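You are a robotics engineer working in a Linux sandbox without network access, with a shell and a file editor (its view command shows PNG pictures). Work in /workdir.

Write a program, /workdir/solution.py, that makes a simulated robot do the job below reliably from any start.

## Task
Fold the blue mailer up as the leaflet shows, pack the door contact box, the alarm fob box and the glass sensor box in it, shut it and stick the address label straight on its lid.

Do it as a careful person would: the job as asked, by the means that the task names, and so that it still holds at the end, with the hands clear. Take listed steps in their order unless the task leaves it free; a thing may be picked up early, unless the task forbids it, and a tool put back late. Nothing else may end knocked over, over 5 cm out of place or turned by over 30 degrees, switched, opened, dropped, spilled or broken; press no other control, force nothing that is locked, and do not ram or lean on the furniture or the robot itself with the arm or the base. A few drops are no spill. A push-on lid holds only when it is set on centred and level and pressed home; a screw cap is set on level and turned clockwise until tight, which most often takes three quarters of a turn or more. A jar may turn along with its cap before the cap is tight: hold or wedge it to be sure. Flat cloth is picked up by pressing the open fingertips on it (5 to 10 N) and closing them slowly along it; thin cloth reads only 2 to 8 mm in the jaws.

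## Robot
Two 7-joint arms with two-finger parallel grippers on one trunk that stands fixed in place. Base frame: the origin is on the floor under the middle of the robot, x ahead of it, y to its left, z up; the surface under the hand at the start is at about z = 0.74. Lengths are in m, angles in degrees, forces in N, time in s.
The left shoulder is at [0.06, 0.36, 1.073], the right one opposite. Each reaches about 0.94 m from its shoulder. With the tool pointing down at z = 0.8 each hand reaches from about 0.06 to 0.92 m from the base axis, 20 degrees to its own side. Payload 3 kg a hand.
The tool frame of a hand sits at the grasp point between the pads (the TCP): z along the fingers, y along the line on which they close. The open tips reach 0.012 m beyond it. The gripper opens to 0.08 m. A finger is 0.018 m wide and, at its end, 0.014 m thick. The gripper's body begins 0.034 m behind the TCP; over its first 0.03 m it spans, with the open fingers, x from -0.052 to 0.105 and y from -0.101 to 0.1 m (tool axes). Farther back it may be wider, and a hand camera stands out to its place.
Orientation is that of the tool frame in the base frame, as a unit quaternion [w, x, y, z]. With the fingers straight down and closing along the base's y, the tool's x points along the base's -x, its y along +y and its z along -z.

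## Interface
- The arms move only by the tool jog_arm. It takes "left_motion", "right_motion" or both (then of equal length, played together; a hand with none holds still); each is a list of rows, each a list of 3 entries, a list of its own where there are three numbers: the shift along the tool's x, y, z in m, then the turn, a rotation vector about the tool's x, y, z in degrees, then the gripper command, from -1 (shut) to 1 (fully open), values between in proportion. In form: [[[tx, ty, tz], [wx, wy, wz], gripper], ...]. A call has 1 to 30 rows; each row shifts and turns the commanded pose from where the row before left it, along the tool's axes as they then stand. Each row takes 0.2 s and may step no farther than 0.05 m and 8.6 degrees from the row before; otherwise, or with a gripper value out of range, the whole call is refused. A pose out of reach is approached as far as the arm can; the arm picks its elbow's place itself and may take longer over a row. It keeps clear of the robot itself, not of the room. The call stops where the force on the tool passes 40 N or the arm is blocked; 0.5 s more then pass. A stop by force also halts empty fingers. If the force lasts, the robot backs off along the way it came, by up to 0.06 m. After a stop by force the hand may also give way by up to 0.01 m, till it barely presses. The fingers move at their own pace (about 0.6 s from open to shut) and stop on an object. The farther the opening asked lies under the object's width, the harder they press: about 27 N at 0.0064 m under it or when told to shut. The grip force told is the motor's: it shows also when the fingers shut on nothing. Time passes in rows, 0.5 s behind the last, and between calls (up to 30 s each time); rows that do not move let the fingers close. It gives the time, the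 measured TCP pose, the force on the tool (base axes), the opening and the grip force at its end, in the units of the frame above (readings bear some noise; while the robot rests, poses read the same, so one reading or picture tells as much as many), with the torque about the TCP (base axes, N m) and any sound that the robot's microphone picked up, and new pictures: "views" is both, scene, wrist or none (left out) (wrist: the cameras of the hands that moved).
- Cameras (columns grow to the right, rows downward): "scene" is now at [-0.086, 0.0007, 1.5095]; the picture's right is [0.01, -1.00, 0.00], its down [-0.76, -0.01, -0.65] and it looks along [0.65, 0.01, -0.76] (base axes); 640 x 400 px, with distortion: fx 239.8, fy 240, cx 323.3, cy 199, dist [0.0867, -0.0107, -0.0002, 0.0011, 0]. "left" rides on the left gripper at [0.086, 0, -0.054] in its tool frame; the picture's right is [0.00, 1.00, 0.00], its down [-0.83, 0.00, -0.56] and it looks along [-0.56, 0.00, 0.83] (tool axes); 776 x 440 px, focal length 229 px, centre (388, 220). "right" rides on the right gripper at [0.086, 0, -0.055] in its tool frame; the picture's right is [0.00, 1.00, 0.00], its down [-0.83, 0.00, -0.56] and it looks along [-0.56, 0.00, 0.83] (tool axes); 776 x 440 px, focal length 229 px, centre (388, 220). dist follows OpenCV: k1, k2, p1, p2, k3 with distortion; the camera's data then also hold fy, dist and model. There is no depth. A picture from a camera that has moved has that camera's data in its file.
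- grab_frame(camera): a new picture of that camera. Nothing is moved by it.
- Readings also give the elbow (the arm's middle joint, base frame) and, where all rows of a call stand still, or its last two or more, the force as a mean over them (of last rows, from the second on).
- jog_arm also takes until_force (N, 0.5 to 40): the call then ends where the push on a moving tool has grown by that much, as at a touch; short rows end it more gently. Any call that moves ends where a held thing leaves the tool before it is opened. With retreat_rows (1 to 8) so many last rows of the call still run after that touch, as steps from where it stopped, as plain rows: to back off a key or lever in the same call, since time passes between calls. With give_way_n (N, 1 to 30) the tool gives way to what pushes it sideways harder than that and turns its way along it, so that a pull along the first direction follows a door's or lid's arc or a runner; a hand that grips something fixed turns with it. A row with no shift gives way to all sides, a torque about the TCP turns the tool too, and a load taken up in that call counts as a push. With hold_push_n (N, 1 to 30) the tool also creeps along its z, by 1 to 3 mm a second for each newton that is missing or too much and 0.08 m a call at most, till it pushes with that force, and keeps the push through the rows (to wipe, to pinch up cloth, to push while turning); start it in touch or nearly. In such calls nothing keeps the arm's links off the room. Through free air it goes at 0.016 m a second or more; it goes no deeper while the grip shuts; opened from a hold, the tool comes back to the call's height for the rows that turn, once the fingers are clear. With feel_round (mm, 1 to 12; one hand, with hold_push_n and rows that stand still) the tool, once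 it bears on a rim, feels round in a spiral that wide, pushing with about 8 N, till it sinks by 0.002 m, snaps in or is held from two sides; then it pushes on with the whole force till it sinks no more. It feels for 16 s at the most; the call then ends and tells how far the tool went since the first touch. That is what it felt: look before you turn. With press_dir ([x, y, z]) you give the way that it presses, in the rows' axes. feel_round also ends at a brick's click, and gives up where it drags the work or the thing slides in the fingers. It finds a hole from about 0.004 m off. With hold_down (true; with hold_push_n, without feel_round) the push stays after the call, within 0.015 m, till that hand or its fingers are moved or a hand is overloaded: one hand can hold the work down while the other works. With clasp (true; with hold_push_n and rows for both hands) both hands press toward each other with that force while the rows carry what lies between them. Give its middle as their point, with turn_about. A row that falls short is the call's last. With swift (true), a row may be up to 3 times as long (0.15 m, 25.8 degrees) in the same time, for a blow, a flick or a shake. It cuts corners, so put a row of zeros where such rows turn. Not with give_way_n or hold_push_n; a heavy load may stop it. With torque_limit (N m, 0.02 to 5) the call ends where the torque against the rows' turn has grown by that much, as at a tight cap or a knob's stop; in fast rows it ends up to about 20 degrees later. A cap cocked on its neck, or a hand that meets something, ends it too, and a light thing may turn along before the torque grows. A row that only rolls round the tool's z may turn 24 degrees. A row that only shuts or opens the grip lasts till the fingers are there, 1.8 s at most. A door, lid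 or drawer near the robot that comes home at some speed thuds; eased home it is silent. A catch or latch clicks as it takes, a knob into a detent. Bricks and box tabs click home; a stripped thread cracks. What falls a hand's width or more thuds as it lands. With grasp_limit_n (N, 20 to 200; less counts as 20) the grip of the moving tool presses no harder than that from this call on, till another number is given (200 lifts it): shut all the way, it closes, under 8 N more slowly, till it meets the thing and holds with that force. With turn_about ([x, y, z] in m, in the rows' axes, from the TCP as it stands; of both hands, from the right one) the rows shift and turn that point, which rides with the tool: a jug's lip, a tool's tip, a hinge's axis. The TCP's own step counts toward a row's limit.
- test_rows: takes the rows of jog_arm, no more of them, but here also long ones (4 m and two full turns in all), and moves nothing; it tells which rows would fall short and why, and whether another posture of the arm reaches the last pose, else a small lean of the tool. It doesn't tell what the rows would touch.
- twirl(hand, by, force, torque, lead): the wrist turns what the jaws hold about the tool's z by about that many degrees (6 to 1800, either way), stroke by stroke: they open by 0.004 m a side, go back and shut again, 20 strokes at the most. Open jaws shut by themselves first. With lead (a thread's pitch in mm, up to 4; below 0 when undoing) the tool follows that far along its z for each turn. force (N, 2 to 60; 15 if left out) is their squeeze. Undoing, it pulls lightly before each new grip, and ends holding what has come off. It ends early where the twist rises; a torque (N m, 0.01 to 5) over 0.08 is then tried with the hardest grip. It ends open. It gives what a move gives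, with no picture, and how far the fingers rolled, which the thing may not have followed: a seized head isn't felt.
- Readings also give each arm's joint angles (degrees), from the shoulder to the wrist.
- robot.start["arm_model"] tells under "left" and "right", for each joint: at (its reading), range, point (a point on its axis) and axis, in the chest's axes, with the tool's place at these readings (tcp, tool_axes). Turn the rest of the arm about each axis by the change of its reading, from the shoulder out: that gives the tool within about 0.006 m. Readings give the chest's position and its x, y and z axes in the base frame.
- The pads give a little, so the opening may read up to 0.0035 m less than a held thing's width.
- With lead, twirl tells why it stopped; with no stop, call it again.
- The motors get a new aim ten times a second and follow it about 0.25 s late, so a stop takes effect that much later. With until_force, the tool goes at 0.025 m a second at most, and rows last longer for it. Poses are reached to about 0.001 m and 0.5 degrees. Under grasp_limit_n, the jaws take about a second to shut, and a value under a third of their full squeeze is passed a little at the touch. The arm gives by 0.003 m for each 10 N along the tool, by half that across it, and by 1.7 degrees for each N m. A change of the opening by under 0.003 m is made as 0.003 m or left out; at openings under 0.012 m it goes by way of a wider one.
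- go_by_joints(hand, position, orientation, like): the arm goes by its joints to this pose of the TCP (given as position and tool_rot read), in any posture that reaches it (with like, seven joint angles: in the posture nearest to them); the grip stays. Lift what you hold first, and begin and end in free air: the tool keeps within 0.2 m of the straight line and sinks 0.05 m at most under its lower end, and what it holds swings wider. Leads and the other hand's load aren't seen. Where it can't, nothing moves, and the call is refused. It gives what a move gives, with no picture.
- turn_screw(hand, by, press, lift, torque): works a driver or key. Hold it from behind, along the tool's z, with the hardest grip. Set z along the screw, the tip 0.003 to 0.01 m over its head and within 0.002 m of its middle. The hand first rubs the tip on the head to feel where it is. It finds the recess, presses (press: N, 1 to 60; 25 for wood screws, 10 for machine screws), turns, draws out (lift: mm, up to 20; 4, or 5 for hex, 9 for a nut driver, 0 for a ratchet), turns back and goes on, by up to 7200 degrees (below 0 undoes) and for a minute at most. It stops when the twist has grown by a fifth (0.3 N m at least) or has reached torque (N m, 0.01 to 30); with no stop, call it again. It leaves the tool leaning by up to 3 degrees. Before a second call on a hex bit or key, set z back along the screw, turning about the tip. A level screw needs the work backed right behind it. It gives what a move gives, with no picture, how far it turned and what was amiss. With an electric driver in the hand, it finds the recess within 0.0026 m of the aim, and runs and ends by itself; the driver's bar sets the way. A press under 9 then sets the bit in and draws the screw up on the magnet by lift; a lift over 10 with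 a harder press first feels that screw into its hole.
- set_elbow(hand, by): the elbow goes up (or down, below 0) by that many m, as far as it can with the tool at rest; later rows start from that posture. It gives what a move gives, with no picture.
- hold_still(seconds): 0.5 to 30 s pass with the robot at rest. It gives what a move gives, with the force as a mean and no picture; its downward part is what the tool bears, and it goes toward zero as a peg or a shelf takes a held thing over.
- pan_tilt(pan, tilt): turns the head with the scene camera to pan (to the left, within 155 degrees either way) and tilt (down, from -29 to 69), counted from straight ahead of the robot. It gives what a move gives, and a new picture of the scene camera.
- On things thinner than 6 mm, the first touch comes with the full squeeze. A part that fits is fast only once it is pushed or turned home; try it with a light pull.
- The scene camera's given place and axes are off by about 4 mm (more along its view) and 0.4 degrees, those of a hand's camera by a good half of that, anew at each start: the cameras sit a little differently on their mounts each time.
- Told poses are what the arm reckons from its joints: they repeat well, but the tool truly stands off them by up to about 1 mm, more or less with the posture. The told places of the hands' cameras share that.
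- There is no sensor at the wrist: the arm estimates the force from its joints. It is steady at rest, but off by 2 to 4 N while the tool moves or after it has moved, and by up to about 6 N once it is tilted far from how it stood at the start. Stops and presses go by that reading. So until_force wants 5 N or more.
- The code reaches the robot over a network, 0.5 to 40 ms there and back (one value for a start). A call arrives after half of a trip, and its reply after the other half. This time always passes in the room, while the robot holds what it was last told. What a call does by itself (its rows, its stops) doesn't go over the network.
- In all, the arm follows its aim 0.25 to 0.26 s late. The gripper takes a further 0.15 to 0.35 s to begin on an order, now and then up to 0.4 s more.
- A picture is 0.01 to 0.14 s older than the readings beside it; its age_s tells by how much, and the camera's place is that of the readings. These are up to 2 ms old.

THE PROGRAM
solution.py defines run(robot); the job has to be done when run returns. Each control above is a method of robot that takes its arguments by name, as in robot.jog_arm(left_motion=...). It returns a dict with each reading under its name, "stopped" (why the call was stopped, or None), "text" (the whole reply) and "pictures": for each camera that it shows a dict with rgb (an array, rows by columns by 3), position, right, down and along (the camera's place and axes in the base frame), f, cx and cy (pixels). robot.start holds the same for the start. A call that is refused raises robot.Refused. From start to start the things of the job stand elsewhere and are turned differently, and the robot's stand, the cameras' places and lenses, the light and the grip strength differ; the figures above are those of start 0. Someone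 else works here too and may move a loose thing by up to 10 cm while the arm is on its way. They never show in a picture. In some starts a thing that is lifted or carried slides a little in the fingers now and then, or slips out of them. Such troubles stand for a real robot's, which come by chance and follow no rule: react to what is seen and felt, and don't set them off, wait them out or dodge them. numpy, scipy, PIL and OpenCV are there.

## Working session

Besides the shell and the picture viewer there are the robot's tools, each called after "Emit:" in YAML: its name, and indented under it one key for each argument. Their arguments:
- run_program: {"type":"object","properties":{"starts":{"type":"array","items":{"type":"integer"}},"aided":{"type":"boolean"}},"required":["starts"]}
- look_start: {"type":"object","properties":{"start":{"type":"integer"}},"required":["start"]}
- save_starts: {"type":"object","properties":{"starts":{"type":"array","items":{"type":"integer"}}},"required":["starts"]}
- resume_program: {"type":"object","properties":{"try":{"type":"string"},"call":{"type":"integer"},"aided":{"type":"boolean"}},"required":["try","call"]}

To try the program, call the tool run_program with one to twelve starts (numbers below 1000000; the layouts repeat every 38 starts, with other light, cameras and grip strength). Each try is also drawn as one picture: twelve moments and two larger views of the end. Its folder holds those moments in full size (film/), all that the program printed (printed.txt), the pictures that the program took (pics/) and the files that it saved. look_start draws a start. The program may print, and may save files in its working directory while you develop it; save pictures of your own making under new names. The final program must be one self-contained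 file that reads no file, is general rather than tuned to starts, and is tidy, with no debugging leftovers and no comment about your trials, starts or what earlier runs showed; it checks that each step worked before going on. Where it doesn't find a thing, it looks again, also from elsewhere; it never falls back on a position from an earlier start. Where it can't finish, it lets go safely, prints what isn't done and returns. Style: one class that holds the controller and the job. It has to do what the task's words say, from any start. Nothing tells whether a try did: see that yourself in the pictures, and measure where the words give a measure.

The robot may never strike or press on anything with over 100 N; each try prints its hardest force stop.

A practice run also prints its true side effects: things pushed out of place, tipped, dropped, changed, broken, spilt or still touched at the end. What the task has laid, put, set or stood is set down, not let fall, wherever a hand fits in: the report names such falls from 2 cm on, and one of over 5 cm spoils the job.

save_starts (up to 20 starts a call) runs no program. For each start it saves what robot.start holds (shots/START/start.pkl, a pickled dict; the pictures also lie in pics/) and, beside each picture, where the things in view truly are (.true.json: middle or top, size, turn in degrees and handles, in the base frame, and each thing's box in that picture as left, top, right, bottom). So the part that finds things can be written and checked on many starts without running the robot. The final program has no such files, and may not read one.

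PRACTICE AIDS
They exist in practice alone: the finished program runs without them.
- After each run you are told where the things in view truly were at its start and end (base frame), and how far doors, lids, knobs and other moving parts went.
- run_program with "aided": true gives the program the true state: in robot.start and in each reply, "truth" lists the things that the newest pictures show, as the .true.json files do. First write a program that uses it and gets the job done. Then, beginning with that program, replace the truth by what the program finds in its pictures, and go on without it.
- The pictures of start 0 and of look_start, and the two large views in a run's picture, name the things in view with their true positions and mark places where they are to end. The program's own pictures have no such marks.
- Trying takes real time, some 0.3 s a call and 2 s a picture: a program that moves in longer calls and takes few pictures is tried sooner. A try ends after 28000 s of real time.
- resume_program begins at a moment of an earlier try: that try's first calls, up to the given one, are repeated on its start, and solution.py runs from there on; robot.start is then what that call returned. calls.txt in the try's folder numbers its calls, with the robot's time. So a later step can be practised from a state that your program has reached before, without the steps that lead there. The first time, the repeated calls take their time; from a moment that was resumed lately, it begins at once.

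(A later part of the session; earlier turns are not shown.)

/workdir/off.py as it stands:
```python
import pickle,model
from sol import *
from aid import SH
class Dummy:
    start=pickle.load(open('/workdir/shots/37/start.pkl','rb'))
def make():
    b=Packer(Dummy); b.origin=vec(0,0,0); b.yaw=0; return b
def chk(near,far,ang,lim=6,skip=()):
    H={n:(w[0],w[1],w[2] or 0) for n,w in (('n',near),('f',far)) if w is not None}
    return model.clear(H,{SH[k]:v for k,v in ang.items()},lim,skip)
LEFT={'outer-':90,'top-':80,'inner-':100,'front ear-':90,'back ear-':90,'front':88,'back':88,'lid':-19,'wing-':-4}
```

```bash
cd /workdir; ls; wc -l sol.py aid.py off.py; cat sol.py
```

```text
__pycache__
aid.py
arm.py
dev.py
geo.py
lay.py
lib.py
m0.png
m1.png
meas.py
model.py
mont.py
off.py
ortho.py
pics
runs
shots
sol.py
solution.py
stages.py
start0
state
summ.py
t1.py
t2.py
t3.py
t4.py
  522 sol.py
   58 aid.py
   11 off.py
  591 total
"""Folds a roll-end mailer, packs three boxes into it, shuts it and labels it.

Lengths are in mm, angles in degrees. Moves are written in the mailer's frame: the origin on the
table under the middle of its base, X to the right, Y toward the lid, Z up. Most steps can be
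mirrored: the "near" hand is the one on the +X side, the "far" hand the other one.
"""
import re

import cv2
import numpy as np
from scipy.spatial.transform import Rotation

HANDS = ("left", "right")
TABLE = 740.0
TCP, TIP = (0, 0, 0), (0, 0, 12)


def vec(*values):
    return np.array(values, float)


def turn(axis, angle):
    return Rotation.from_rotvec(vec(*axis) * angle, degrees=True).as_matrix()


def rx(angle):
    return turn((1, 0, 0), angle)


def ry(angle):
    return turn((0, 1, 0), angle)


def rz(angle):
    return turn((0, 0, 1), angle)


def cos(angle):
    return np.cos(np.radians(angle))


def sin(angle):
    return np.sin(np.radians(angle))


def sweep(start, end, step):
    """The values after start up to end, at most step apart."""
    return np.linspace(start, end, int(np.ceil(abs(end - start) / step)) + 1)[1:]


# Fingers down. ACROSS closes along X with the camera in front, ALONG closes along Y with the camera at +X.
ACROSS = np.array([[0.0, -1, 0], [-1, 0, 0], [0, 0, -1]])
ALONG = rz(90) @ ACROSS


def mirrored(outline):
    return [(-x, y) for x, y in outline[::-1]]


def blank_panels():
    """name: (parent, point on the crease, axis of the crease, outline), all on the flat blank."""
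    def whole(half):
        return half + mirrored(half)

    panels = {
        "base": (None, None, None, whole([(93.2, -59), (93.2, 59)])),
        "front": ("base", (0, -59), (-1, 0), whole([(4, -119), (9, -123), (11, -129), (90, -129), (90, -59)])),
        "back": ("base", (0, 59), (1, 0), whole([(90, 59), (90, 130)])),
        "lid": ("back", (0, 130), (1, 0), whole([(82.5, 130), (82.5, 244.6)])),
        "flap": ("lid", (0, 244.6), (1, 0), whole([(77.5, 244.6), (77.5, 292), (75, 301), (68, 308), (58, 310.5)])),
    }
    ear = [(90, 62), (141, 62.5), (145, 66), (145, 112), (120, 126), (90, 128)]
    wing = [(82, 134), (95, 136), (108, 142), (120, 151), (132, 164), (144.5, 182), (144.5, 217), (82, 239)]
    for side, sign in (("+", 1), ("-", -1)):
        for name, parent, x, outline in (
                ("outer", "base", 93.2, [(93.2, -60), (164.3, -60), (164.3, 60), (93.2, 60)]),
                ("top", "outer" + side, 164.3, [(164.3, -56), (171.1, -56), (171.1, 56), (164.3, 56)]),
                ("inner", "top" + side, 171.1, [(171.1, -56), (241, -53), (241, 53), (171.1, 56)]),
                ("front ear", "front", 89.9, [(x, -y) for x, y in ear[::-1]]),
                ("back ear", "back", 89.9, ear),
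                ("wing", "lid", 82, wing)):
            panels[name + side] = (parent, (sign * x, 0), (0, -sign), outline if sign > 0 else mirrored(outline))
    return panels


PANELS = blank_panels()


def folded(angles, name):
    """Rotation and shift that carry a point of a panel from the flat blank to the folded mailer."""
    parent, point, axis, _ = PANELS[name]
    if parent is None:
        return np.eye(3), np.zeros(3)
    rot, shift = folded(angles, parent)
    hinge, pivot = turn((*axis, 0), angles.get(name, 0)), vec(*point, 1.5)
    return rot @ hinge, rot @ (pivot - hinge @ pivot) + shift


def on_panel(angles, name, x, y, z=0):
    """Where a point of the flat blank goes; z = 0 is the outside of the card, z = 3 its inside."""
    rot, shift = folded(angles, name)
    return rot @ vec(x, y, z) + shift


class Trouble(Exception):
    """A step did not work."""


class Packer:
    def __init__(self, robot):
        self.robot = robot
        self.now = dict(robot.start)
        self.aim = {hand: self.pose(hand) for hand in HANDS}
        self.gap = {hand: self.now[hand + "_width"] * 1000 for hand in HANDS}
        self.origin, self.yaw = vec(500, 0, TABLE), -90.0
        self.side = 1
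        self.clicks = 0
        self.braced = False

    # ------------------------------------------------------------------ controller

    def call(self, control, **arguments):
        reply = getattr(self.robot, control)(**arguments)
        self.now.update(reply)
        self.clicks += sum(line.count("click") for line in reply["text"].splitlines() if line.startswith("heard"))
        return reply

    def pose(self, hand):
        w, x, y, z = self.now[hand + "_tool_rot"]
        return vec(*self.now[hand + "_position"]) * 1000, Rotation.from_quat([x, y, z, w]).as_matrix()

    @property
    def near(self):
        return "right" if self.side > 0 else "left"

    @property
    def far(self):
        return "left" if self.side > 0 else "right"

    @property
    def axes(self):
        return rz(self.yaw) * (self.side, 1, 1)

    def at(self, point, rot, gap=None, part=TIP):
        """The waypoint that puts a part of the hand (tool frame) on a point (mailer frame)."""
        rot = self.axes @ rot
        return self.origin + self.axes @ vec(*point) - rot @ vec(*part), rot * (1, self.side, 1), gap

    def by(self, hand, *shift, gap=None):
        return self.aim[hand][0] + self.axes @ vec(*shift), self.aim[hand][1], gap

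    def where(self, hand, part=TIP):
        position, rot = self.pose(hand)
        return self.axes.T @ (position + rot @ (vec(*part) * (1, self.side, 1)) - self.origin)

    def force(self, hand):
        return self.axes.T @ vec(*self.now[hand + "_contact_force"])

    def path(self, ways, step):
        """Row-sized steps through the waypoints of one or both hands, slowing down before each waypoint."""
        last = {hand: (*self.aim[hand], self.gap[hand]) for hand in ways}
        steps, heading = {hand: [] for hand in ways}, []
        for index in range(max(map(len, ways.values()))):
            legs, fast, slow = {}, 1.0, 1.0
            for hand, way in ways.items():
                (p0, r0, g0), (p1, r1, g1) = last[hand], way[min(index, len(way) - 1)]
                twist = Rotation.from_matrix(r0.T @ r1).as_rotvec(degrees=True)
                last[hand] = (p1, r1, g0 if g1 is None else g1)
                legs[hand] = (p0, r0, g0, twist)
                length, angle = np.linalg.norm(p1 - p0), np.linalg.norm(twist)
                fast, slow = max(fast, length / step, angle / 8), max(slow, length / 5, angle / 4)
            rest = [0.0]
            while rest[-1] < 1 - 1e-6:
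                rest.append(rest[-1] + min(1 / fast, max(1 / slow, 0.7 * rest[-1])))
            heading += [index] * (len(rest) - 1)
            for hand, (p0, r0, g0, twist) in legs.items():
                p1, _, g1 = last[hand]
                for share in 1 - vec(*rest[-2::-1]) / rest[-1]:
                    steps[hand].append((p0 + (p1 - p0) * share, r0 @ turn(twist, share), g0 + (g1 - g0) * share))
        return steps, heading

    def rows(self, hand, steps):
        """The rows of jog_arm for these steps; the hand's aim becomes the last of them."""
        rows = []
        for position, rot, gap in steps:
            p0, r0 = self.aim[hand]
            rows.append([(r0.T @ (position - p0) / 1000).tolist(),
                         Rotation.from_matrix(r0.T @ rot).as_rotvec(degrees=True).tolist(),
                         float(np.clip(gap / 40 - 1, -1, 1))])
            self.aim[hand], self.gap[hand] = (position, rot), gap
        return rows

    def move(self, near=None, far=None, step=40.0, **options):
        """Moves through waypoints (position, rotation, gap). True if until_force ended the move."""
        ways = {hand: way if isinstance(way, list) else [way]
                for hand, way in ((self.near, near), (self.far, far)) if way is not None}
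        steps, heading = self.path(ways, step)
        for first in range(0, len(heading), 30):
            motions = {hand + "_motion": self.rows(hand, steps[hand][first:first + 30]) for hand in ways}
            reply = self.call("jog_arm", **motions, **options)
            short = any(np.linalg.norm(self.pose(hand)[0] - self.aim[hand][0]) > 14 for hand in ways)
            if reply["stopped"] or short:
                self.aim.update({hand: self.pose(hand) for hand in ways})
                if "as much as was asked" in (reply["stopped"] or ""):
                    return True
                if "left the tool" in (reply["stopped"] or ""):
                    index = heading[first + int(re.search(r"row (\d+)", reply["stopped"])[1]) - 1]
                    rest = [ways[hand][min(index, len(ways[hand]) - 1):] if hand in ways else None
                            for hand in (self.near, self.far)]
                    return self.move(*rest, step, **options)
                raise Trouble(reply["stopped"] or "a hand fell short of its aim")
        return False

    def go(self, hand, way, **options):
        return self.move(**{"near" if hand == self.near else "far": way}, **options)

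    def push(self, hand, newton, direction, shifts, **options):
        """Keeps a push along a direction while the hand makes these shifts."""
        position, rot = self.aim[hand]
        steps = [(position + self.axes @ shift, rot, self.gap[hand]) for shift in np.cumsum(shifts, axis=0)]
        direction = rot.T @ self.axes @ vec(*direction)
        reply = self.call("jog_arm", **{hand + "_motion": self.rows(hand, steps)}, hold_push_n=newton,
                          press_dir=(direction / np.linalg.norm(direction)).tolist(), **options)
        self.aim[hand] = self.pose(hand)
        if reply["stopped"]:
            raise Trouble(reply["stopped"])

    def pin(self, hand, newton):
        """Presses down and stays so. A leaning hand gives most along its fingers, so it creeps half that way."""
        fingers = self.axes.T @ self.aim[hand][1][:, 2]
        self.push(hand, newton, fingers + (0, 0, -1), np.zeros((6, 3)), hold_down=True)

    def leave(self, hand, *shift):
        """Backs off into free air, where the measured pose is the commanded one again."""
        self.go(hand, self.by(hand, *shift))
        self.aim[hand] = self.pose(hand)

    def grip(self, hand, gap):
        self.go(hand, [self.by(hand, 0, 0, 0, gap=gap)] * 3)

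    def wait(self, seconds):
        self.call("hold_still", seconds=seconds)

    def note(self, text=""):
        pass

    # ------------------------------------------------------------------ folding

    def peel(self, edge, inward, rot, radius, gap=0):
        """Lifts a flat panel by the friction of a finger's back on its edge."""
        hand, edge, inward = self.near, vec(*edge, 0), vec(*inward, 0)
        toe = (0, (14 + gap / 2) * np.sign(rot[:, 1] @ inward), 12)
        self.move([self.at(edge - 5 * inward + (0, 0, z), rot, gap, toe) for z in (40, 4)])
        self.move(self.by(hand, 0, 0, -9), step=0.5, until_force=5)
        self.note("table")
        self.move([self.by(hand, *(inward + (0, 0, 0.5))), self.by(hand, *(12 * inward + (0, 0, 0.5)))], step=1, until_force=6)
        self.note("edge")
        arc = [1.5 * (inward * sin(a) + (0, 0, cos(a))) for a in np.arange(0, 52, np.degrees(1.5 / radius))]
        self.push(hand, 11, inward, [vec(0, 0, 0)] * 5 + arc[:25])
        self.push(hand, 9, inward, arc[25:])
        self.note("peel")

    def raise_front(self):
        lean_back, x = rx(-35) @ ACROSS, 55

        def behind(angle):
            reach = np.interp(angle, [50, 135], [56, 48])
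            lean = np.interp(angle, [15, 50, 130, 160], [20, 32, 32, 25])
            return self.at(on_panel({"front": angle}, "front", x, -59 - reach), rx(lean) @ ACROSS, 0, (-9, 0, 12))

        self.move(self.at((x + 60, -150, 150), ALONG, 0), self.at((-130, 30, 170), lean_back, 0))
        self.move(self.at((x, -150, 40), ALONG), [self.at((-45, 18, 100), lean_back), self.at((-45, 18, 14), lean_back)])
        self.move(far=self.at((-45, 18, 8), lean_back), step=1.5)
        self.pin(self.far, 25)
        self.peel((x, -129), (0, 1), ALONG, 70)
        self.leave(self.near, 0, -35, 0)
        self.move([self.at((x, -160, 50), rx(20) @ ACROSS), self.at((x, -145, 14), rx(20) @ ACROSS, 0, (-9, 0, 12)),
                   behind(14)])
        self.note()
        self.move([behind(a) for a in sweep(14, 60, 4)])
        self.note()
        self.move([behind(a) for a in sweep(60, 140, 4)])
        self.note()
        for a in (144, 148, 152, 156):
            self.move(behind(a), step=2)
            self.note(str(a))
        self.wait(3)
        self.note("over")
        self.move([behind(a) for a in sweep(156, 70, 6)] + [self.at((x + 40, -130, 110), ACROSS)])
        self.leave(self.far, 0, 20, 30)
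        self.move(far=[self.at((-80, 40, 130), ACROSS), self.at((-200, 40, 170), ACROSS)])
        self.note("front")

    def carry(self, x, y, yaw):
        """Takes the mailer by its front wall and puts it down at another place."""
        wall = on_panel(self.angles, "front", 40, -59 - 54, 1.5)
        self.move([self.at(wall + (0, 0, 60), ALONG, 40, TCP), self.at(wall, ALONG, 40, TCP)])
        self.grip(self.near, 0)
        self.move(self.by(self.near, 0, 0, 2))
        self.origin, self.yaw = vec(x, y, TABLE), yaw
        self.move([self.at(wall + (0, 0, 2), ALONG, 0, TCP), self.at(wall, ALONG, 0, TCP)], step=12)
        self.grip(self.near, 40)
        self.move(self.by(self.near, 0, 0, 70))
        self.note("carry")

    def wing_grip(self, angles, gap=0):
        """The near hand on its wing, the fingers slanting 20 degrees toward the back wall."""
        rot = folded(angles, "wing+")[0] @ rz(20) @ ry(90) @ ACROSS
        return self.at(on_panel(angles, "wing+", 132, 211, 1.5), rot, gap, TCP)

    def pin_side(self):
        """The far hand pins the end of its side wall, which lies flat."""
        rot = ry(12) @ rz(-90) @ ACROSS
        self.move(far=[self.at((-225, 0, 130), rot, 50), self.at((-225, 0, 10), rot)])
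        self.move(far=self.at((-225, 0, 5), rot), step=1.5)
        self.pin(self.far, 20)

    def take_wing(self):
        holding, y = ry(-15) @ rz(-90) @ ACROSS, 199
        self.move(self.at((170, y, 120), ACROSS, 0), self.at((-120, y, 120), holding, 0))
        self.move(self.at((165, y, 40), ACROSS), self.at((-62, y, 11), holding))
        self.move(far=self.at((-62, y, 5), holding), step=1.5)
        self.pin(self.far, 25)
        self.peel((144.5, y), (-1, 0), ACROSS, 62)
        self.leave(self.near, 35, 0, 0)
        rot, pad = ry(-60) @ rz(20) @ ry(90) @ ACROSS, (0, -40, 12)
        under = [self.at(on_panel({"wing+": a}, "wing+", 82 + r, 207), rot, 80, pad)
                 for a, r in zip(np.linspace(17, 60, 12), np.linspace(54, 39, 12))]
        self.move([self.at((165, 207, 40), rot, 80, pad), self.at((152, 207, 14), rot, 80, pad)] + under)
        self.note("under")
        self.move(self.wing_grip({"wing+": 60}, 12), step=5)
        self.grip(self.near, 0)
        self.note("pinch")
        self.leave(self.far, 0, 0, 30)
        self.move(far=self.by(self.far, -30, 0, 90))

    def raise_back(self):
        def forth(angle):
            return self.wing_grip({"back": angle, "lid": np.interp(angle, [90, 150], [0, -48]),
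                                   "wing+": np.interp(angle, [0, 30, 90, 150], [60, 48, 5, -25])})

        def home(angle):
            return self.wing_grip({"back": angle, "lid": np.interp(angle, [88, 150], [-18, -48]),
                                   "wing+": np.interp(angle, [88, 110], [-8, -25])})

        self.pin_side()
        for a, b in ((0, 15), (15, 30), (30, 60), (60, 100), (100, 135), (135, 147), (147, 152), (152, 157)):
            self.move([forth(a) for a in sweep(a, b, 2.5)])
            self.note(str(b))
        self.wait(3)
        self.note("over")
        self.move([home(a) for a in sweep(157, 88, 3)])
        self.grip(self.near, 40)
        position, rot = self.aim[self.near]
        self.move((position - 60 * rot[:, 2], rot, 40))
        self.note("back")

    def ear_finger(self, wall, angle):
        """The near hand with one finger against the outside of an ear."""
        if wall == "front":
            rot = ry(np.interp(angle, [75, 130], [22, 0])) @ ACROSS
            y, gap, tip, half = -59 - np.interp(angle, [75, 130], [14, 30]), 0, (0, 0, 12), (9, 14, 0)
            upright = np.interp(angle, [60, 100, 160], [92, 86, 76])
        else:
            swing = np.interp(angle, [12, 95], [1, 0])
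            rot = ry(39 * swing) @ rx(np.interp(angle, [12, 95, 160], [0, 12, 16])) @ rz(90 * swing) @ ACROSS
            gap = np.interp(angle, [20, 85], [80, 18])
            y, tip, half = 59 + 38, (0, -gap / 2 - 7, 12), (9, 7, 0)
            upright = np.interp(angle, [100, 160], [82, 68])
        angles = {wall: 88 if self.braced else upright, wall + " ear+": angle}
        outward = -folded(angles, wall + " ear+")[0][:, 2]
        reach = np.interp(angle, [0, 90], [46, 42])
        return self.at(on_panel(angles, wall + " ear+", 90 + reach, y, -np.abs(outward @ rot) @ half), rot, gap, tip)

    def fold_ear(self, wall, last=165):
        start = self.angles[wall + " ear+"] - 18
        position, rot, gap = self.ear_finger(wall, start)
        self.move([(position - depth * rot[:, 2], rot, gap) for depth in (70, 0)])
        self.note("behind")
        for a, b in ((start, 30), (30, 60), (60, 90), (90, 130), (130, last)):
            self.move([self.ear_finger(wall, a) for a in sweep(a, b, 6)])
            self.note(str(b))
        self.wait(2)
        self.note("over")
        self.move([self.ear_finger(wall, a) for a in sweep(last, 90, 8)])
        self.move([self.by(self.near, 12, -5, 0), self.by(self.near, 12, -20, 60)])
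        self.note("ear")

    def upright(self, wall):
        """Stands a wall up again by pressing on the top edge of its ear."""
        def finger(angle, above=0):
            y = -126 if wall == "front" else 126
            return self.at(on_panel({wall: angle, wall + " ear+": 92}, wall + " ear+", 124, y, 1.5) + (0, 0, above),
                           rx(0 if wall == "front" else 15) @ ACROSS, 0)

        self.move([finger(68, 25), finger(68, 3)])
        self.move([finger(a, -1) for a in sweep(68, 92, 2)], until_force=6)
        self.note("upright")
        self.leave(self.near, 0, 0, 25)
        self.note("off")

    def roll_side(self):
        def toe(x, z, lean, gap=0):
            return self.at((x, 0, z), ry(lean) @ ACROSS, gap, (0, gap / 2 + 14, 12))

        def straddle(outer, reach, lean, gap):
            return self.at(on_panel({"outer+": outer}, "outer+", 93.2 + reach, 0), ry(lean) @ ACROSS, gap, (0, -gap / 2, 12))

        self.peel((241, 0), (-1, 0), ACROSS, 75)
        x, _, z = self.where(self.near, (0, 14, 12))
        self.move(toe(x, z - 1, 26), step=3)
        for k in [(182, 56, 26), (165, 50, 24), (171, 22, 17)]:
            self.move(toe(*k), step=4); self.note(str(k))
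        for a, b in ((15, 30), (30, 45), (45, 60), (60, 72)):
            self.move([toe(93.2 + 80 * cos(c), 1.5 + 80 * sin(c), 17) for c in sweep(a, b, 3)]); self.note(str(b))
        self.move(toe(110, 84, 35, 45), step=4); self.note("open")
        for k in [(60, 57, 48, 58), (75, 54, 42, 62), (90, 50, 30, 62), (90, 46, 22, 56), (90, 42, 15, 48), (90, 34, 5, 32), (90, 31, 0, 18)]:
            self.move(straddle(*k), step=4); self.note(str(k))
        self.latch()

    def latch(self):
        """Straddling the rolled wall, creases its top with the palm, then squeezes it and presses the tabs home."""
        def press(x, first, gap):
            self.move(self.at((x, 0, 27), ACROSS, first), step=0.6)
            for z in range(25, 12, -1):
                self.move([self.at((x, 0, z), ACROSS, gap)] * 2, step=0.6)
                if self.clicks >= clicks + 2 or np.linalg.norm(self.force(self.near)) > 33.5:
                    break
            self.wait(2)
            self.note("press")
            self.move([self.at((x, 0, 31), ACROSS, gap)] * 2)

        clicks = self.clicks
        self.move([self.at((89.8, 0, 33), ACROSS, 8)] * 5)
        for _ in range(3):
            self.move([self.at((83.5, 0, 33), ACROSS, 24)] * 4)
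            press(83.5, 24, 33)
            self.move([self.at((89.8, 0, 31), ACROSS, 8.5)] * 6, step=2)
            press(89.8, 8.5, 8.5)
            if self.clicks > clicks:
                return
        raise Trouble("the tabs do not click into their slots")

    def drag(self, x, y):
        """Carries the mailer to another place by the side wall that the near hand straddles."""
        self.leave(self.far, 0, 0, 30)
        self.move(far=self.by(self.far, 0, -20, 120))
        self.move([self.at((89.8, 0, 30), ACROSS, 0)] * 3)
        self.move(self.by(self.near, 0, 0, 2))
        self.origin = vec(x, y, TABLE)
        self.move([self.at((89.8, 0, z), ACROSS) for z in (32, 30)], step=12)
        self.let_go_of_wall()

    def let_go_of_wall(self):
        self.grip(self.near, 30)
        self.move(self.at((89.8, 0, 100), ACROSS))
        self.note("free")

    def pin_wall(self):
        """The far hand pins the top of its finished side wall."""
        rot, heel = ry(-26) @ rz(-90) @ ACROSS, (9, 0, 12)
        self.move(far=[self.at((-90, -24, z), rot, 32, heel) for z in (110, 80)])
        self.move(far=self.at((-90, -24, 74), rot, 32, heel), step=1.5)
        self.pin(self.far, 26)

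    # ------------------------------------------------------------------ shutting

    def on(self, angles, panel, point, rot, gap, part=TIP):
        """Like at, with the point and the orientation given for the flat blank and carried along with a panel."""
        return self.at(on_panel(angles, panel, *point), folded(angles, panel)[0] @ rot, gap, part)

    def pin_front(self, x, gap):
        """The far hand pins the top edge of the front wall with both fingers."""
        rot = rx(15) @ ACROSS
        self.move(far=[self.at((x, -59, z), rot, gap) for z in (130, 78)])
        self.move(far=self.at((x, -59, 72), rot), step=1.5)
        self.pin(self.far, 25)

    def around(self, panel, angle, lid):
        """The near hand with one finger on the outside of a wing or the flap, the other one behind the lid."""
        if panel == "flap":
            hinge, out, rot = vec(40, 244.6, 1.5), vec(0, 1, 0), rx(-90) @ ALONG
            reach = np.interp(angle, [90, 150], [50, 42])
        else:
            hinge, out, rot = vec(82, 190, 1.5), vec(1, 0, 0), rz(10) @ ry(90) @ ACROSS
            reach = np.interp(angle, [90, 155], [46, 35])
        up = vec(0, 0, 1)
        normal = out * sin(angle) - up * cos(angle)
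        tip = hinge + reach * (out * cos(angle) + up * sin(angle)) + normal * (1.5 + np.abs(normal @ rot) @ (9, 7, 0))
        gap = 62 if angle < 100 else tip[2] - 7 + np.interp(angle, [100, 135], [20, 0])
        return self.on({"back": 88, "lid": lid}, "lid", tip, rot, gap, (0, gap / 2 + 7, 12))

    def fold_wing(self, last=156):
        lid, start = self.angles["lid"], self.angles["wing+"] - 22
        position, rot, gap = self.around("wing+", start, lid)
        self.move([(position - depth * rot[:, 2], rot, gap) for depth in (50, 0)])
        self.note("behind")
        for a, b in ((start, 20), (20, 50), (50, 90), (90, 130), (130, last)):
            self.move([self.around("wing+", a, lid) for a in sweep(a, b, 6)])
            self.note(str(b))
        self.wait(2)
        self.note("over")
        self.move([self.around("wing+", a, lid) for a in sweep(last, 75, 8)])
        self.move(self.by(self.near, 50, 0, 20))
        self.note("wing")

    def flap_grip(self, lid, flap, gap=0, y=288):
        return self.on({"back": 88, "lid": lid, "flap": flap}, "flap", (40, y, 1.5), rx(-90) @ ALONG, gap, TCP)

    def bend_flap(self):
        lid = self.angles["lid"]
        self.move([self.flap_grip(lid, 0, 60, y) for y in (350, 288)])
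        self.grip(self.near, 0)
        self.note("pinch")
        for a, b in ((0, 30), (30, 70), (70, 110)):
            self.move([self.flap_grip(np.interp(a, [0, 90], [lid, -68]), a) for a in sweep(a, b, 5)])
            self.note(str(b))
        self.wait(2)
        self.move([self.flap_grip(np.interp(a, [53, 110], [-20, -68]), a) for a in sweep(110, 53, 4)])
        self.grip(self.near, 50)
        self.move(self.flap_grip(-20, 53, 50, 350))
        self.note("bent")
```

```bash
cd /workdir; cat aid.py; cat off.py; cat solution.py; cat geo.py; cat lay.py
```

```text
import sys,pickle,os,traceback
from sol import *
import model
np.set_printoptions(suppress=True)
NAMES={'front wall':'front','back wall':'back','lid':'lid','tuck flap':'flap'}; SH={'front':'F','back':'B','lid':'L','flap':'T'}
for w,s,S in (('right','+','R'),('left','-','L')):
    for n,k,c in (('outer wall','outer','o'),('wall top','top','t'),('inner wall','inner','i'),('front ear','front ear','f'),('back ear','back ear','b'),('lid wing','wing','w')):
        NAMES[w+' '+n]=k+s; SH[k+s]=S+c
class Aid(Packer):
    keepers=None; only=''
    def __init__(s,robot):
        super().__init__(robot); s.T={}; s.n=0; s.angles={}; s.keep(robot.start); s.said=''
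    def keep(s,r):
        s.seen=set()
        for t in r.get('truth') or []: s.T[t['name']]=t; s.seen.add(t['name'])
    def call(s,c,**k):
        r=super().call(c,**k); s.n+=1; s.keep(r)
        for l in r.get('text','').split('\n'):
            if not l.startswith(('clock','left_','right_','chest','head','left joints','right joints','truth','picture')) and l.strip() and 'as much as was asked' not in l and l!='taken': print('   >>',s.n,l[:130])
        return r
    def true_angles(s): return {NAMES[n[12:]]:t['now'] for n,t in s.T.items() if n[12:] in NAMES}
    def see(s,grab=True):
        if grab: s.call('grab_frame',camera='scene')
        m=s.T['blue mailer']; s.origin=vec(m['centre'][0]*1000,m['centre'][1]*1000,TABLE); s.yaw=m['yaw']
        a=s.true_angles(); sw={'+':'-','-':'+'}
        s.angles={(k[:-1]+sw[k[-1]] if s.side<0 and k[-1] in sw else k):v for k,v in a.items()}
    def note(s,text='',clear=False):
        if s.keepers is not None and text not in s.keepers and text not in ('at','end'): return
        a=s.true_angles(); m=s.T['blue mailer']
        if s.only: a={k:v for k,v in a.items() if SH[k] in s.only.split()}
        o=f"{text} c{s.n} ["+' '.join('%s%.0f%s'%(SH[k],a[k],'' if 'blue mailer '+n in s.seen else '?') for n,k in NAMES.items() if k in a and abs(a[k])>=1.5)+']'
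        o+=f" M{np.round(s.axes.T@(vec(*m['centre'])*1000-s.origin)).astype(int)}{m['yaw']-s.yaw:+.0f}/{m['tilt']}"+('' if 'blue mailer' in s.seen else '?')
        for h in (s.near,s.far):
            t=f" {h[0]}{np.round(s.where(h),1)} f{np.round(s.force(h)).astype(int)} w{s.now[h+'_width']*1000:.0f}"
            key=t.split(' f')[0]
            if h==s.near or key!=s.said: o+=t
            if h==s.far: s.said=key
        print(' '.join(o.split()).replace('[ ','[').replace('. ',' ').replace('.]',']').replace(' ]',']'))
        if clear: s.clr()
    def clr(s,lim=4):
        m=s.T['blue mailer']; o=vec(m['centre'][0]*1000,m['centre'][1]*1000,TABLE); M=rz(m['yaw'])
        print('   ~',model.clear({h[0]:(M.T@(s.pose(h)[0]-o),M.T@s.pose(h)[1],s.now[h+'_width']*1000) for h in HANDS},{SH[k]:v for k,v in s.true_angles().items()},lim),s.q())
    def q(s): return ' '.join(h[0]+str(np.round(s.now[h+'_joint angles']).astype(int).tolist()).replace(' ','') for h in HANDS)
    def save(s,tag):
        pickle.dump({k:v for k,v in s.__dict__.items() if k not in ('robot','now','only','quiet','keepers')},open(f'/workdir/state/{tag}.pkl','wb')); print(f'== saved {tag} at call {s.n}')
    def sync(s,n):
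        s.n=n; s.aim={h:s.pose(h) for h in HANDS}; s.gap={h:s.now[h+'_width']*1000 for h in HANDS}
    def mute(s,*keep):
        s.keepers=keep
    def load(s,tag): s.__dict__.update(pickle.load(open(f'/workdir/state/{tag}.pkl','rb')))
def main(f):
    def run(robot):
        b=Aid(robot)
        try: f(b)
        except Trouble as e:
            print('TROUBLE',e,[l.lineno for l in traceback.extract_tb(e.__traceback__)]); b.note('at',True)
            for c in HANDS: b.call('grab_frame',camera=c)
    return run
import pickle,model
from sol import *
from aid import SH
class Dummy:
    start=pickle.load(open('/workdir/shots/37/start.pkl','rb'))
def make():
    b=Packer(Dummy); b.origin=vec(0,0,0); b.yaw=0; return b
def chk(near,far,ang,lim=6,skip=()):
    H={n:(w[0],w[1],w[2] or 0) for n,w in (('n',near),('f',far)) if w is not None}
    return model.clear(H,{SH[k]:v for k,v in ang.items()},lim,skip)
LEFT={'outer-':90,'top-':80,'inner-':100,'front ear-':90,'back ear-':90,'front':88,'back':88,'lid':-19,'wing-':-4}
import sys; sys.path.insert(0,'/workdir')
from aid import *
@main
def run(b):
    b.load('pin2'); b.sync(144); b.only='F B Ro Rt Ri Rf Rb'; b.braced=True; b.mute('pin','90','over','ear','press','peel','72','free')
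    b.pin_wall(); b.note('pin')
    b.angles['back ear+']=-12; b.angles['front ear+']=0
    b.move(b.at((230,50,130),ry(30)@ALONG,80))
    b.fold_ear('back',157); b.see(); b.angles['front ear+']=0; b.fold_ear('front',157)
    b.move(b.at((260,0,100),ACROSS,0)); b.see(); b.note('end',True)
    b.save('ears2')
    b.roll_side(); b.let_go_of_wall(); b.see(); b.note('end',True); b.save('side2')
import numpy as np, json, cv2
from PIL import Image
def load(p):
    c=json.load(open(p+'.json')); c['rgb']=np.array(Image.open(p+'.png').convert('RGB')); return c
def ray(c,uv):
    uv=np.atleast_2d(np.array(uv,float))
    K=np.array([[c['f'],0,c['cx']],[0,c.get('fy',c['f']),c['cy']],[0,0,1]])
    n=cv2.undistortPoints(uv.reshape(-1,1,2),K,np.array(c.get('dist',[0]*5),float)).reshape(-1,2)
    return n[:,:1]*np.array(c['right'])+n[:,1:]*np.array(c['down'])+np.array(c['along'])
def hit(c,uv,z):
    d=ray(c,uv); p=np.array(c['position']); return p+d*((z-p[2])/d[:,2:])
def proj(c,P):
    P=np.atleast_2d(P)-np.array(c['position'])
    R=np.array([c['right'],c['down'],c['along']]); q=P@R.T
    x=q[:,0]/q[:,2]; y=q[:,1]/q[:,2]
    k1,k2,p1,p2,k3=c.get('dist',[0]*5); r=x*x+y*y; s=1+k1*r+k2*r*r+k3*r**3
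    xd=x*s+2*p1*x*y+p2*(r+2*x*x); yd=y*s+p1*(r+2*y*y)+2*p2*x*y
    return np.stack([c['f']*xd+c['cx'],c.get('fy',c['f'])*yd+c['cy']],1)
def tri(cs,uvs):
    A=np.zeros((3,3));b=np.zeros(3)
    for c,uv in zip(cs,uvs):
        d=ray(c,uv)[0];d/=np.linalg.norm(d);M=np.eye(3)-np.outer(d,d);A+=M;b+=M@np.array(c['position'])
    return np.linalg.solve(A,b)
import json,glob,numpy as np,cv2,model
from lib import *
from geo import *
def things(s):
    T={}
    for f in glob.glob(f'shots/{s}/pics/*.true.json'):
        for t in json.load(open(f))['things']: T[t['name']]=t
    return T
def rect(c,sz,yaw): return np.array([(V(a*sz[0]/2,b*sz[1]/2,0)@rz(yaw).T)[:2]+c[:2] for a,b in((1,1),(1,-1),(-1,-1),(-1,1))])
if __name__=='__main__':
  S=200;tiles=[]
  for s in range(38):
    T=things(s); c=load(f'shots/{s}/pics/000_scene')
    xs,ys=np.meshgrid(np.arange(1.1,.1,-1/S),np.arange(.65,-.65,-1/S),indexing='ij')
    uv=proj(c,np.c_[xs.ravel(),ys.ravel(),np.full(xs.size,.74)]).reshape(*xs.shape,2).astype(np.float32)
    im=cv2.remap(c['rgb'],uv[...,0],uv[...,1],cv2.INTER_LINEAR)
    px=lambda P:np.int32(np.c_[(.65-P[:,1])*S,(1.1-P[:,0])*S])
    m=T['blue mailer']
    l=T.get('address label')
    if l: cv2.polylines(im,[px(rect(V(*l['centre'])+rz(l['yaw'])@V(0,.038,0),(.12,.118),l['yaw']))],True,(255,0,0))
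    cv2.putText(im,f"{s} {m['yaw']:.0f}",(2,12),0,.45,(255,255,0),1)
    tiles.append(im)
  tiles+=[tiles[0]*0]*2
  Image.fromarray(np.vstack([np.hstack(tiles[i:i+8]) for i in range(0,40,8)])).save('m1.png')
```

```bash
cd /workdir; cat model.py; cat arm.py | head -60; ls state runs | tr '\n' ' '; cat runs/052_start37/printed.txt | tail -30
```

```text
from lib import *
def sym(h): return h+[(-x,y) for x,y in h[::-1]]
def mir(p): return [(-x,y) for x,y in p[::-1]]
EAR=[(90,62),(141,62.5),(145,66),(145,112),(120,126),(90,128)]
RIGHT={'o':[(93.2,-60),(164.3,-60),(164.3,60),(93.2,60)],'t':[(164.3,-56),(171.1,-56),(171.1,56),(164.3,56)],
 'i':[(171.1,-56),(241,-53),(241,53),(171.1,56)],'b':EAR,'f':[(x,-y) for x,y in EAR[::-1]],
 'w':[(82,134),(95,136),(108,142),(120,151),(132,164),(144.5,182),(144.5,217),(82,239)]}
PAN={'0':(None,None,None,sym([(93.2,-59),(93.2,59)])),
 'F':('0',(0,-59),(-1,0),sym([(0,-118),(7.5,-121),(11,-129),(90,-129),(90,-59)])[:-1]),
 'B':('0',(0,59),(1,0),sym([(90,59),(90,130)])),
 'L':('B',(0,130),(1,0),sym([(82.5,130),(82.5,245)])),
 'T':('L',(0,244.6),(1,0),sym([(77.5,244.6),(77.5,292),(75,301),(68,308),(58,310.5)]))}
for S,s in (('R',1),('L',-1)):
    for k,par,x in (('o','0',93.2),('t',S+'o',164.3),('i',S+'t',171.1),('f','F',89.9),('b','B',89.9),('w','L',82)):
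        PAN[S+k]=(par,(s*x,0),(0,-s),RIGHT[k] if s>0 else mir(RIGHT[k]))
def frames(ang):
    """flat (x,y,z) -> folded, mm"""
    T={'0':(np.eye(3),np.zeros(3))}
    for k,(par,piv,ax,_) in PAN.items():
        if par is None: continue
        R=Rot.from_rotvec(V(*ax,0)*ang.get(k,0),degrees=True).as_matrix(); c=V(*piv,1.5)
        Rp,tp=T[par]; T[k]=(Rp@R,Rp@(c-R@c)+tp)
    return T
def on(ang,k,x,y,z=0):
    R,t=frames(ang)[k]; return R@V(x,y,z)+t
def _fill(poly,st=3):
    P=np.array(poly,np.float32); lo,hi=P.min(0),P.max(0)
    G=[(x,y) for x in np.arange(lo[0],hi[0],st) for y in np.arange(lo[1],hi[1],st) if cv2.pointPolygonTest(P,(float(x),float(y)),False)>0]
    for a,b in zip(P,np.roll(P,-1,0)):
        G+=list(np.linspace(a,b,int(np.linalg.norm(b-a)/2)+2))
    return np.c_[np.array(G),np.full(len(G),1.5)]
FILL={k:_fill(v[3]) for k,v in PAN.items()}
def parts(w):
    h=w/2; c,s=np.cos(np.radians(34)),np.sin(np.radians(34))
    P={'body':((0,0,-66),(28,101,31),np.eye(3)),'rear':((-42,0,-68),(14,21,18),np.eye(3)),'cam':((95,0,-68),(21,21,12),ry(-34)),
       'arm':((55,0,-86),(32,10,5),ry(-20)),'wrist':((0,0,-180),(46,46,75),np.eye(3))}
    for n,g in (('+',1),('-',-1)):
        P['tip'+n]=((0,g*(h+7),2.5),(9,7,9.5),np.eye(3)); P['fin'+n]=((0,g*(h+15),-16),(10,4,11),rx(g*30)); P['root'+n]=((0,g*(h+17),-30),(10.5,8,6),np.eye(3))
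    return P
def _surf(c,e,R):
    G=np.stack(np.meshgrid(*[np.linspace(-1,1,max(2,int(x/3))) for x in e]),-1).reshape(-1,3)
    G=G[np.abs(G).max(1)>.999]*e; return G@R.T+c
def dist(pts,c,e,R):
    q=np.abs((pts-c)@R)-e
    return (np.linalg.norm(np.maximum(q,0),axis=1)+np.minimum(q.max(1),0)).min()
def boxes(tcp,R,w): return {n:(tcp+R@V(*c),V(*e),R@Q) for n,(c,e,Q) in parts(w).items()}
def clear(hands,ang,lim=5,skip=()):
    """hands: {name:(tcp mm,R,w mm)} in the mailer frame"""
    T=frames(ang); out=[]; B={h:boxes(*v) for h,v in hands.items()}
    for h,bx in B.items():
        for n,b in bx.items():
            z=b[0][2]-np.abs(b[2][2])@b[1]
            if z<lim: out.append(f'{h}.{n}/tab {z:.0f}')
            for k in PAN:
                d=dist(FILL[k]@T[k][0].T+T[k][1],*b)-1.5
                if d<lim: out.append(f'{h}.{n}/{k} {d:.0f}')
    if len(B)==2:
        a,b=B.values(); best=min((dist(_surf(*x),*y),n,m) for n,x in a.items() for m,y in b.items())
        if best[0]<40: out.append('HANDS %.0f %s/%s'%best)
    return ', '.join(o for o in out if not any(k in o for k in skip))
import pickle
from lib import *
AM=pickle.load(open('/workdir/shots/29/start.pkl','rb'))['arm_model']
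CH=V(0,0,1.073)
def fk(h,q):
    m=AM[h]; R=np.eye(3); t=np.zeros(3); P=[];A=[]
    for p,a,d in zip(np.array(m['point']),np.array(m['axis']),np.radians(q-np.array(m['at']))):
        P.append(R@p+t+CH); A.append(R@a); Q=Rot.from_rotvec(a*d).as_matrix(); t=t+R@(p-Q@p); R=R@Q
    return R@np.array(m['tcp'])+t+CH,R@np.array(m['tool_axes']).T,np.array(P),np.array(A)
HOME=V(10,-5,0,130,0,55,10)
def ik(h,p,R,q,n=30):
    rg=np.array(AM[h]['range']); q=q.copy(); mid=rg.mean(1); half=(rg[:,1]-rg[:,0])/2
    for i in range(n):
        p0,R0,P,A=fk(h,q); e=np.r_[p-p0,Rot.from_matrix(R@R0.T).as_rotvec()*.3]
        J=np.vstack([np.cross(A,p0-P).T,A.T*.3]); Ji=J.T@np.linalg.inv(J@J.T+1e-5*np.eye(6))
        u=(q-mid)/half; g=-u**9*1.0-V(0,0,.05,0,.5,0,0)*np.radians(q)
        dq=Ji@e+(np.eye(7)-Ji@J)@g*.5
        q=np.clip(q+np.degrees(dq*min(1,.2/np.abs(dq).max())),rg[:,0],rg[:,1])
    return q,np.linalg.norm(e)*1000,np.minimum(q-rg[:,0],rg[:,1]-q)
def follow(h,poses,q=None,o=(.5,0),yaw=-90):
    """poses: (tcp mm, R) in the mailer frame"""
    q=HOME.copy() if q is None else q; M=rz(yaw); out=[]
    for p,R in poses:
        p=V(*o,.74)+M@p/1000; R=M@R; p0,R0,*_=fk(h,q); rv=Rot.from_matrix(R0.T@R).as_rotvec(); n=int(np.linalg.norm(rv)/.25)+1
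        for k in range(1,n+1): q,e,m=ik(h,p0+(p-p0)*k/n,R0@Rot.from_rotvec(rv*k/n).as_matrix(),q,8 if k<n else 15)
        out.append((q,e,m))
    return out
def show(o): q,e,m=o; return f"q{np.round(q).astype(int)} err{e:.0f} margin{m.min():.0f}@{m.argmin()+1}"
runs: 002_start1 004_start0 005_start12 006_start12 007_start12 008_start12 009_start12 010_start12 011_start12 012_start12 013_start12 014_start12 015_start12 016_start12 017_start12 018_start12 019_start12 020_start29 021_start29 022_start29 023_start29 024_start29 025_start29 026_start37 027_start37 028_start37 029_start37 030_start37 031_start37 032_start37 033_start37 034_start37 035_start37 036_start37 037_start37 038_start37 039_start37 040_start37 041_start37 042_start37 043_start37 044_start37 045_start37 046_start37 047_start37 048_start37 049_start37 050_start37 051_start37 052_start37  state: back.pkl ears1.pkl ears2.pkl front.pkl pin2.pkl side1.pkl side2.pkl up1.pkl wing.pkl pin c147 [F88 B88 Rf-12 Rb-13?] M[0 0 1]+0/0 r[333.5 -24.2 146.7] f[0 -1 -1] w50 l[-80.5 -23.3 76.9] f[-3 -5 26] w32
90 c152 [F88? B88 Rf-12 Rb87] M[0 0 1]+0/0 r[83.5 17.8 41.5] f[2 0 -1] w19 l[-80.4 -23.2 76.9] f[-2 -4 26] w32
over c155 [F88 B88 Rf-12? Rb158] M[0 0 1]+0/0 r[40.3 33.8 39.8] f[0 -1 -1] w19 l[-80.4 -23.1 76.9] f[-3 -4 26] w32
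ear c157 [F88 B88? Rf-12 Rb88] M[0 0 1]+0/0 r[94.5 -2.2 101.2] f[1 -1 -2] w19 l[-80.3 -23.1 76.9] f[-3 -4 26] w32
90 c162 [F90 B88 Rf90 Rb88] M[0 0 2]+0/0 r[104.8 -16 21.2] f[2 -1 -1] w0 l[-80.5 -22.9 76.9] f[-1 -4 26] w32
over c165 [F90 B88 Rf158 Rb88] M[0 0 1]+0/0 r[57.6 -28 32.3] f[0 2 -1] w0 l[-80.4 -22.8 76.9] f[-1 -4 26] w32
ear c167 [F90 B88 Rf89 Rb88] M[0 0 1]+0/0 r[116.8 -36.6 81.7] f[0 0 -3] w0 l[-80.5 -22.8 76.9] f[-1 -3 25] w32
end c169 [F90 B88 Rf89? Rb88?] M[0 0 1]+0/0 r[260.5 1 100] f[-2 -1 0] w0 l[-80.4 -22.8 76.9] f[-1 -3 25] w32
   ~ l.body/L 2, l.body/Lw -2, l.tip+/Lo 3, l.tip+/Lt -1, l.tip+/Li 0, l.tip-/Lo 3, l.tip-/Lt -1, l.tip-/Li 0, l.tip-/Lf 2 l[46,13,-30,147,70,34,-136] r[84,23,-52,137,34,33,5]
== saved ears2 at call 169
peel c174 [F90 B88 Rt13 Ri49 Rf89? Rb88?] M[-1 0 1]+0/0 r[216.5 1.1 61.8] f[4 1 0] w0 l[-80.7 -22.6 77.1] f[-4 -2 25] w32
72 c182 [F90? B88? Ro55 Rt10 Ri86 Rf89 Rb88] M[-1 0 1]+0/0 r[131.7 -0.5 73.1] f[4 -2 0] w0
press c201 [F90 B88? Ro90 Rt47 Ri109 Rf90 Rb90] M[0 1 1]+0/0 r[80 -0.1 31.8] f[6 -10 34] w29 l[-80 -22.5 77.1] f[-2 0 26] w32
   >> 209 heard: click, click
press c210 [F90 B88? Ro90 Rt80 Ri100 Rf90 Rb90] M[-1 1 1]+0/0 r[89.1 0.9 28.9] f[4 -5 24] w10 l[-80.5 -22.4 77.1] f[-3 0 26] w32
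free c213 [F90? B88? Ro90 Rt79 Ri100 Rf90 Rb90] M[-1 1 1]+0/0 r[89.4 -0.6 98.5] f[0 0 -2] w29 l[-80.4 -22.4 77.1] f[-2 -2 27] w32
end c214 [F90 B88? Ro90 Rt79 Ri100 Rf90 Rb90] M[0 0 1]+0/0 r[90.4 -1.6 98.5] f[0 0 -2] w29 l[-79.4 -23.4 77.1] f[-2 -2 27] w32
   ~ l.body/L 3, l.body/Lw -1, l.tip+/Lo 4, l.tip+/Lt 0, l.tip+/Li 0, l.tip-/F 4, l.tip-/Lo 3, l.tip-/Lt 0, l.tip-/Li 0, l.tip-/Lf 2 l[46,13,-30,147,69,34,-136] r[84,35,-42,116,35,42,21]
== saved side2 at call 214
```

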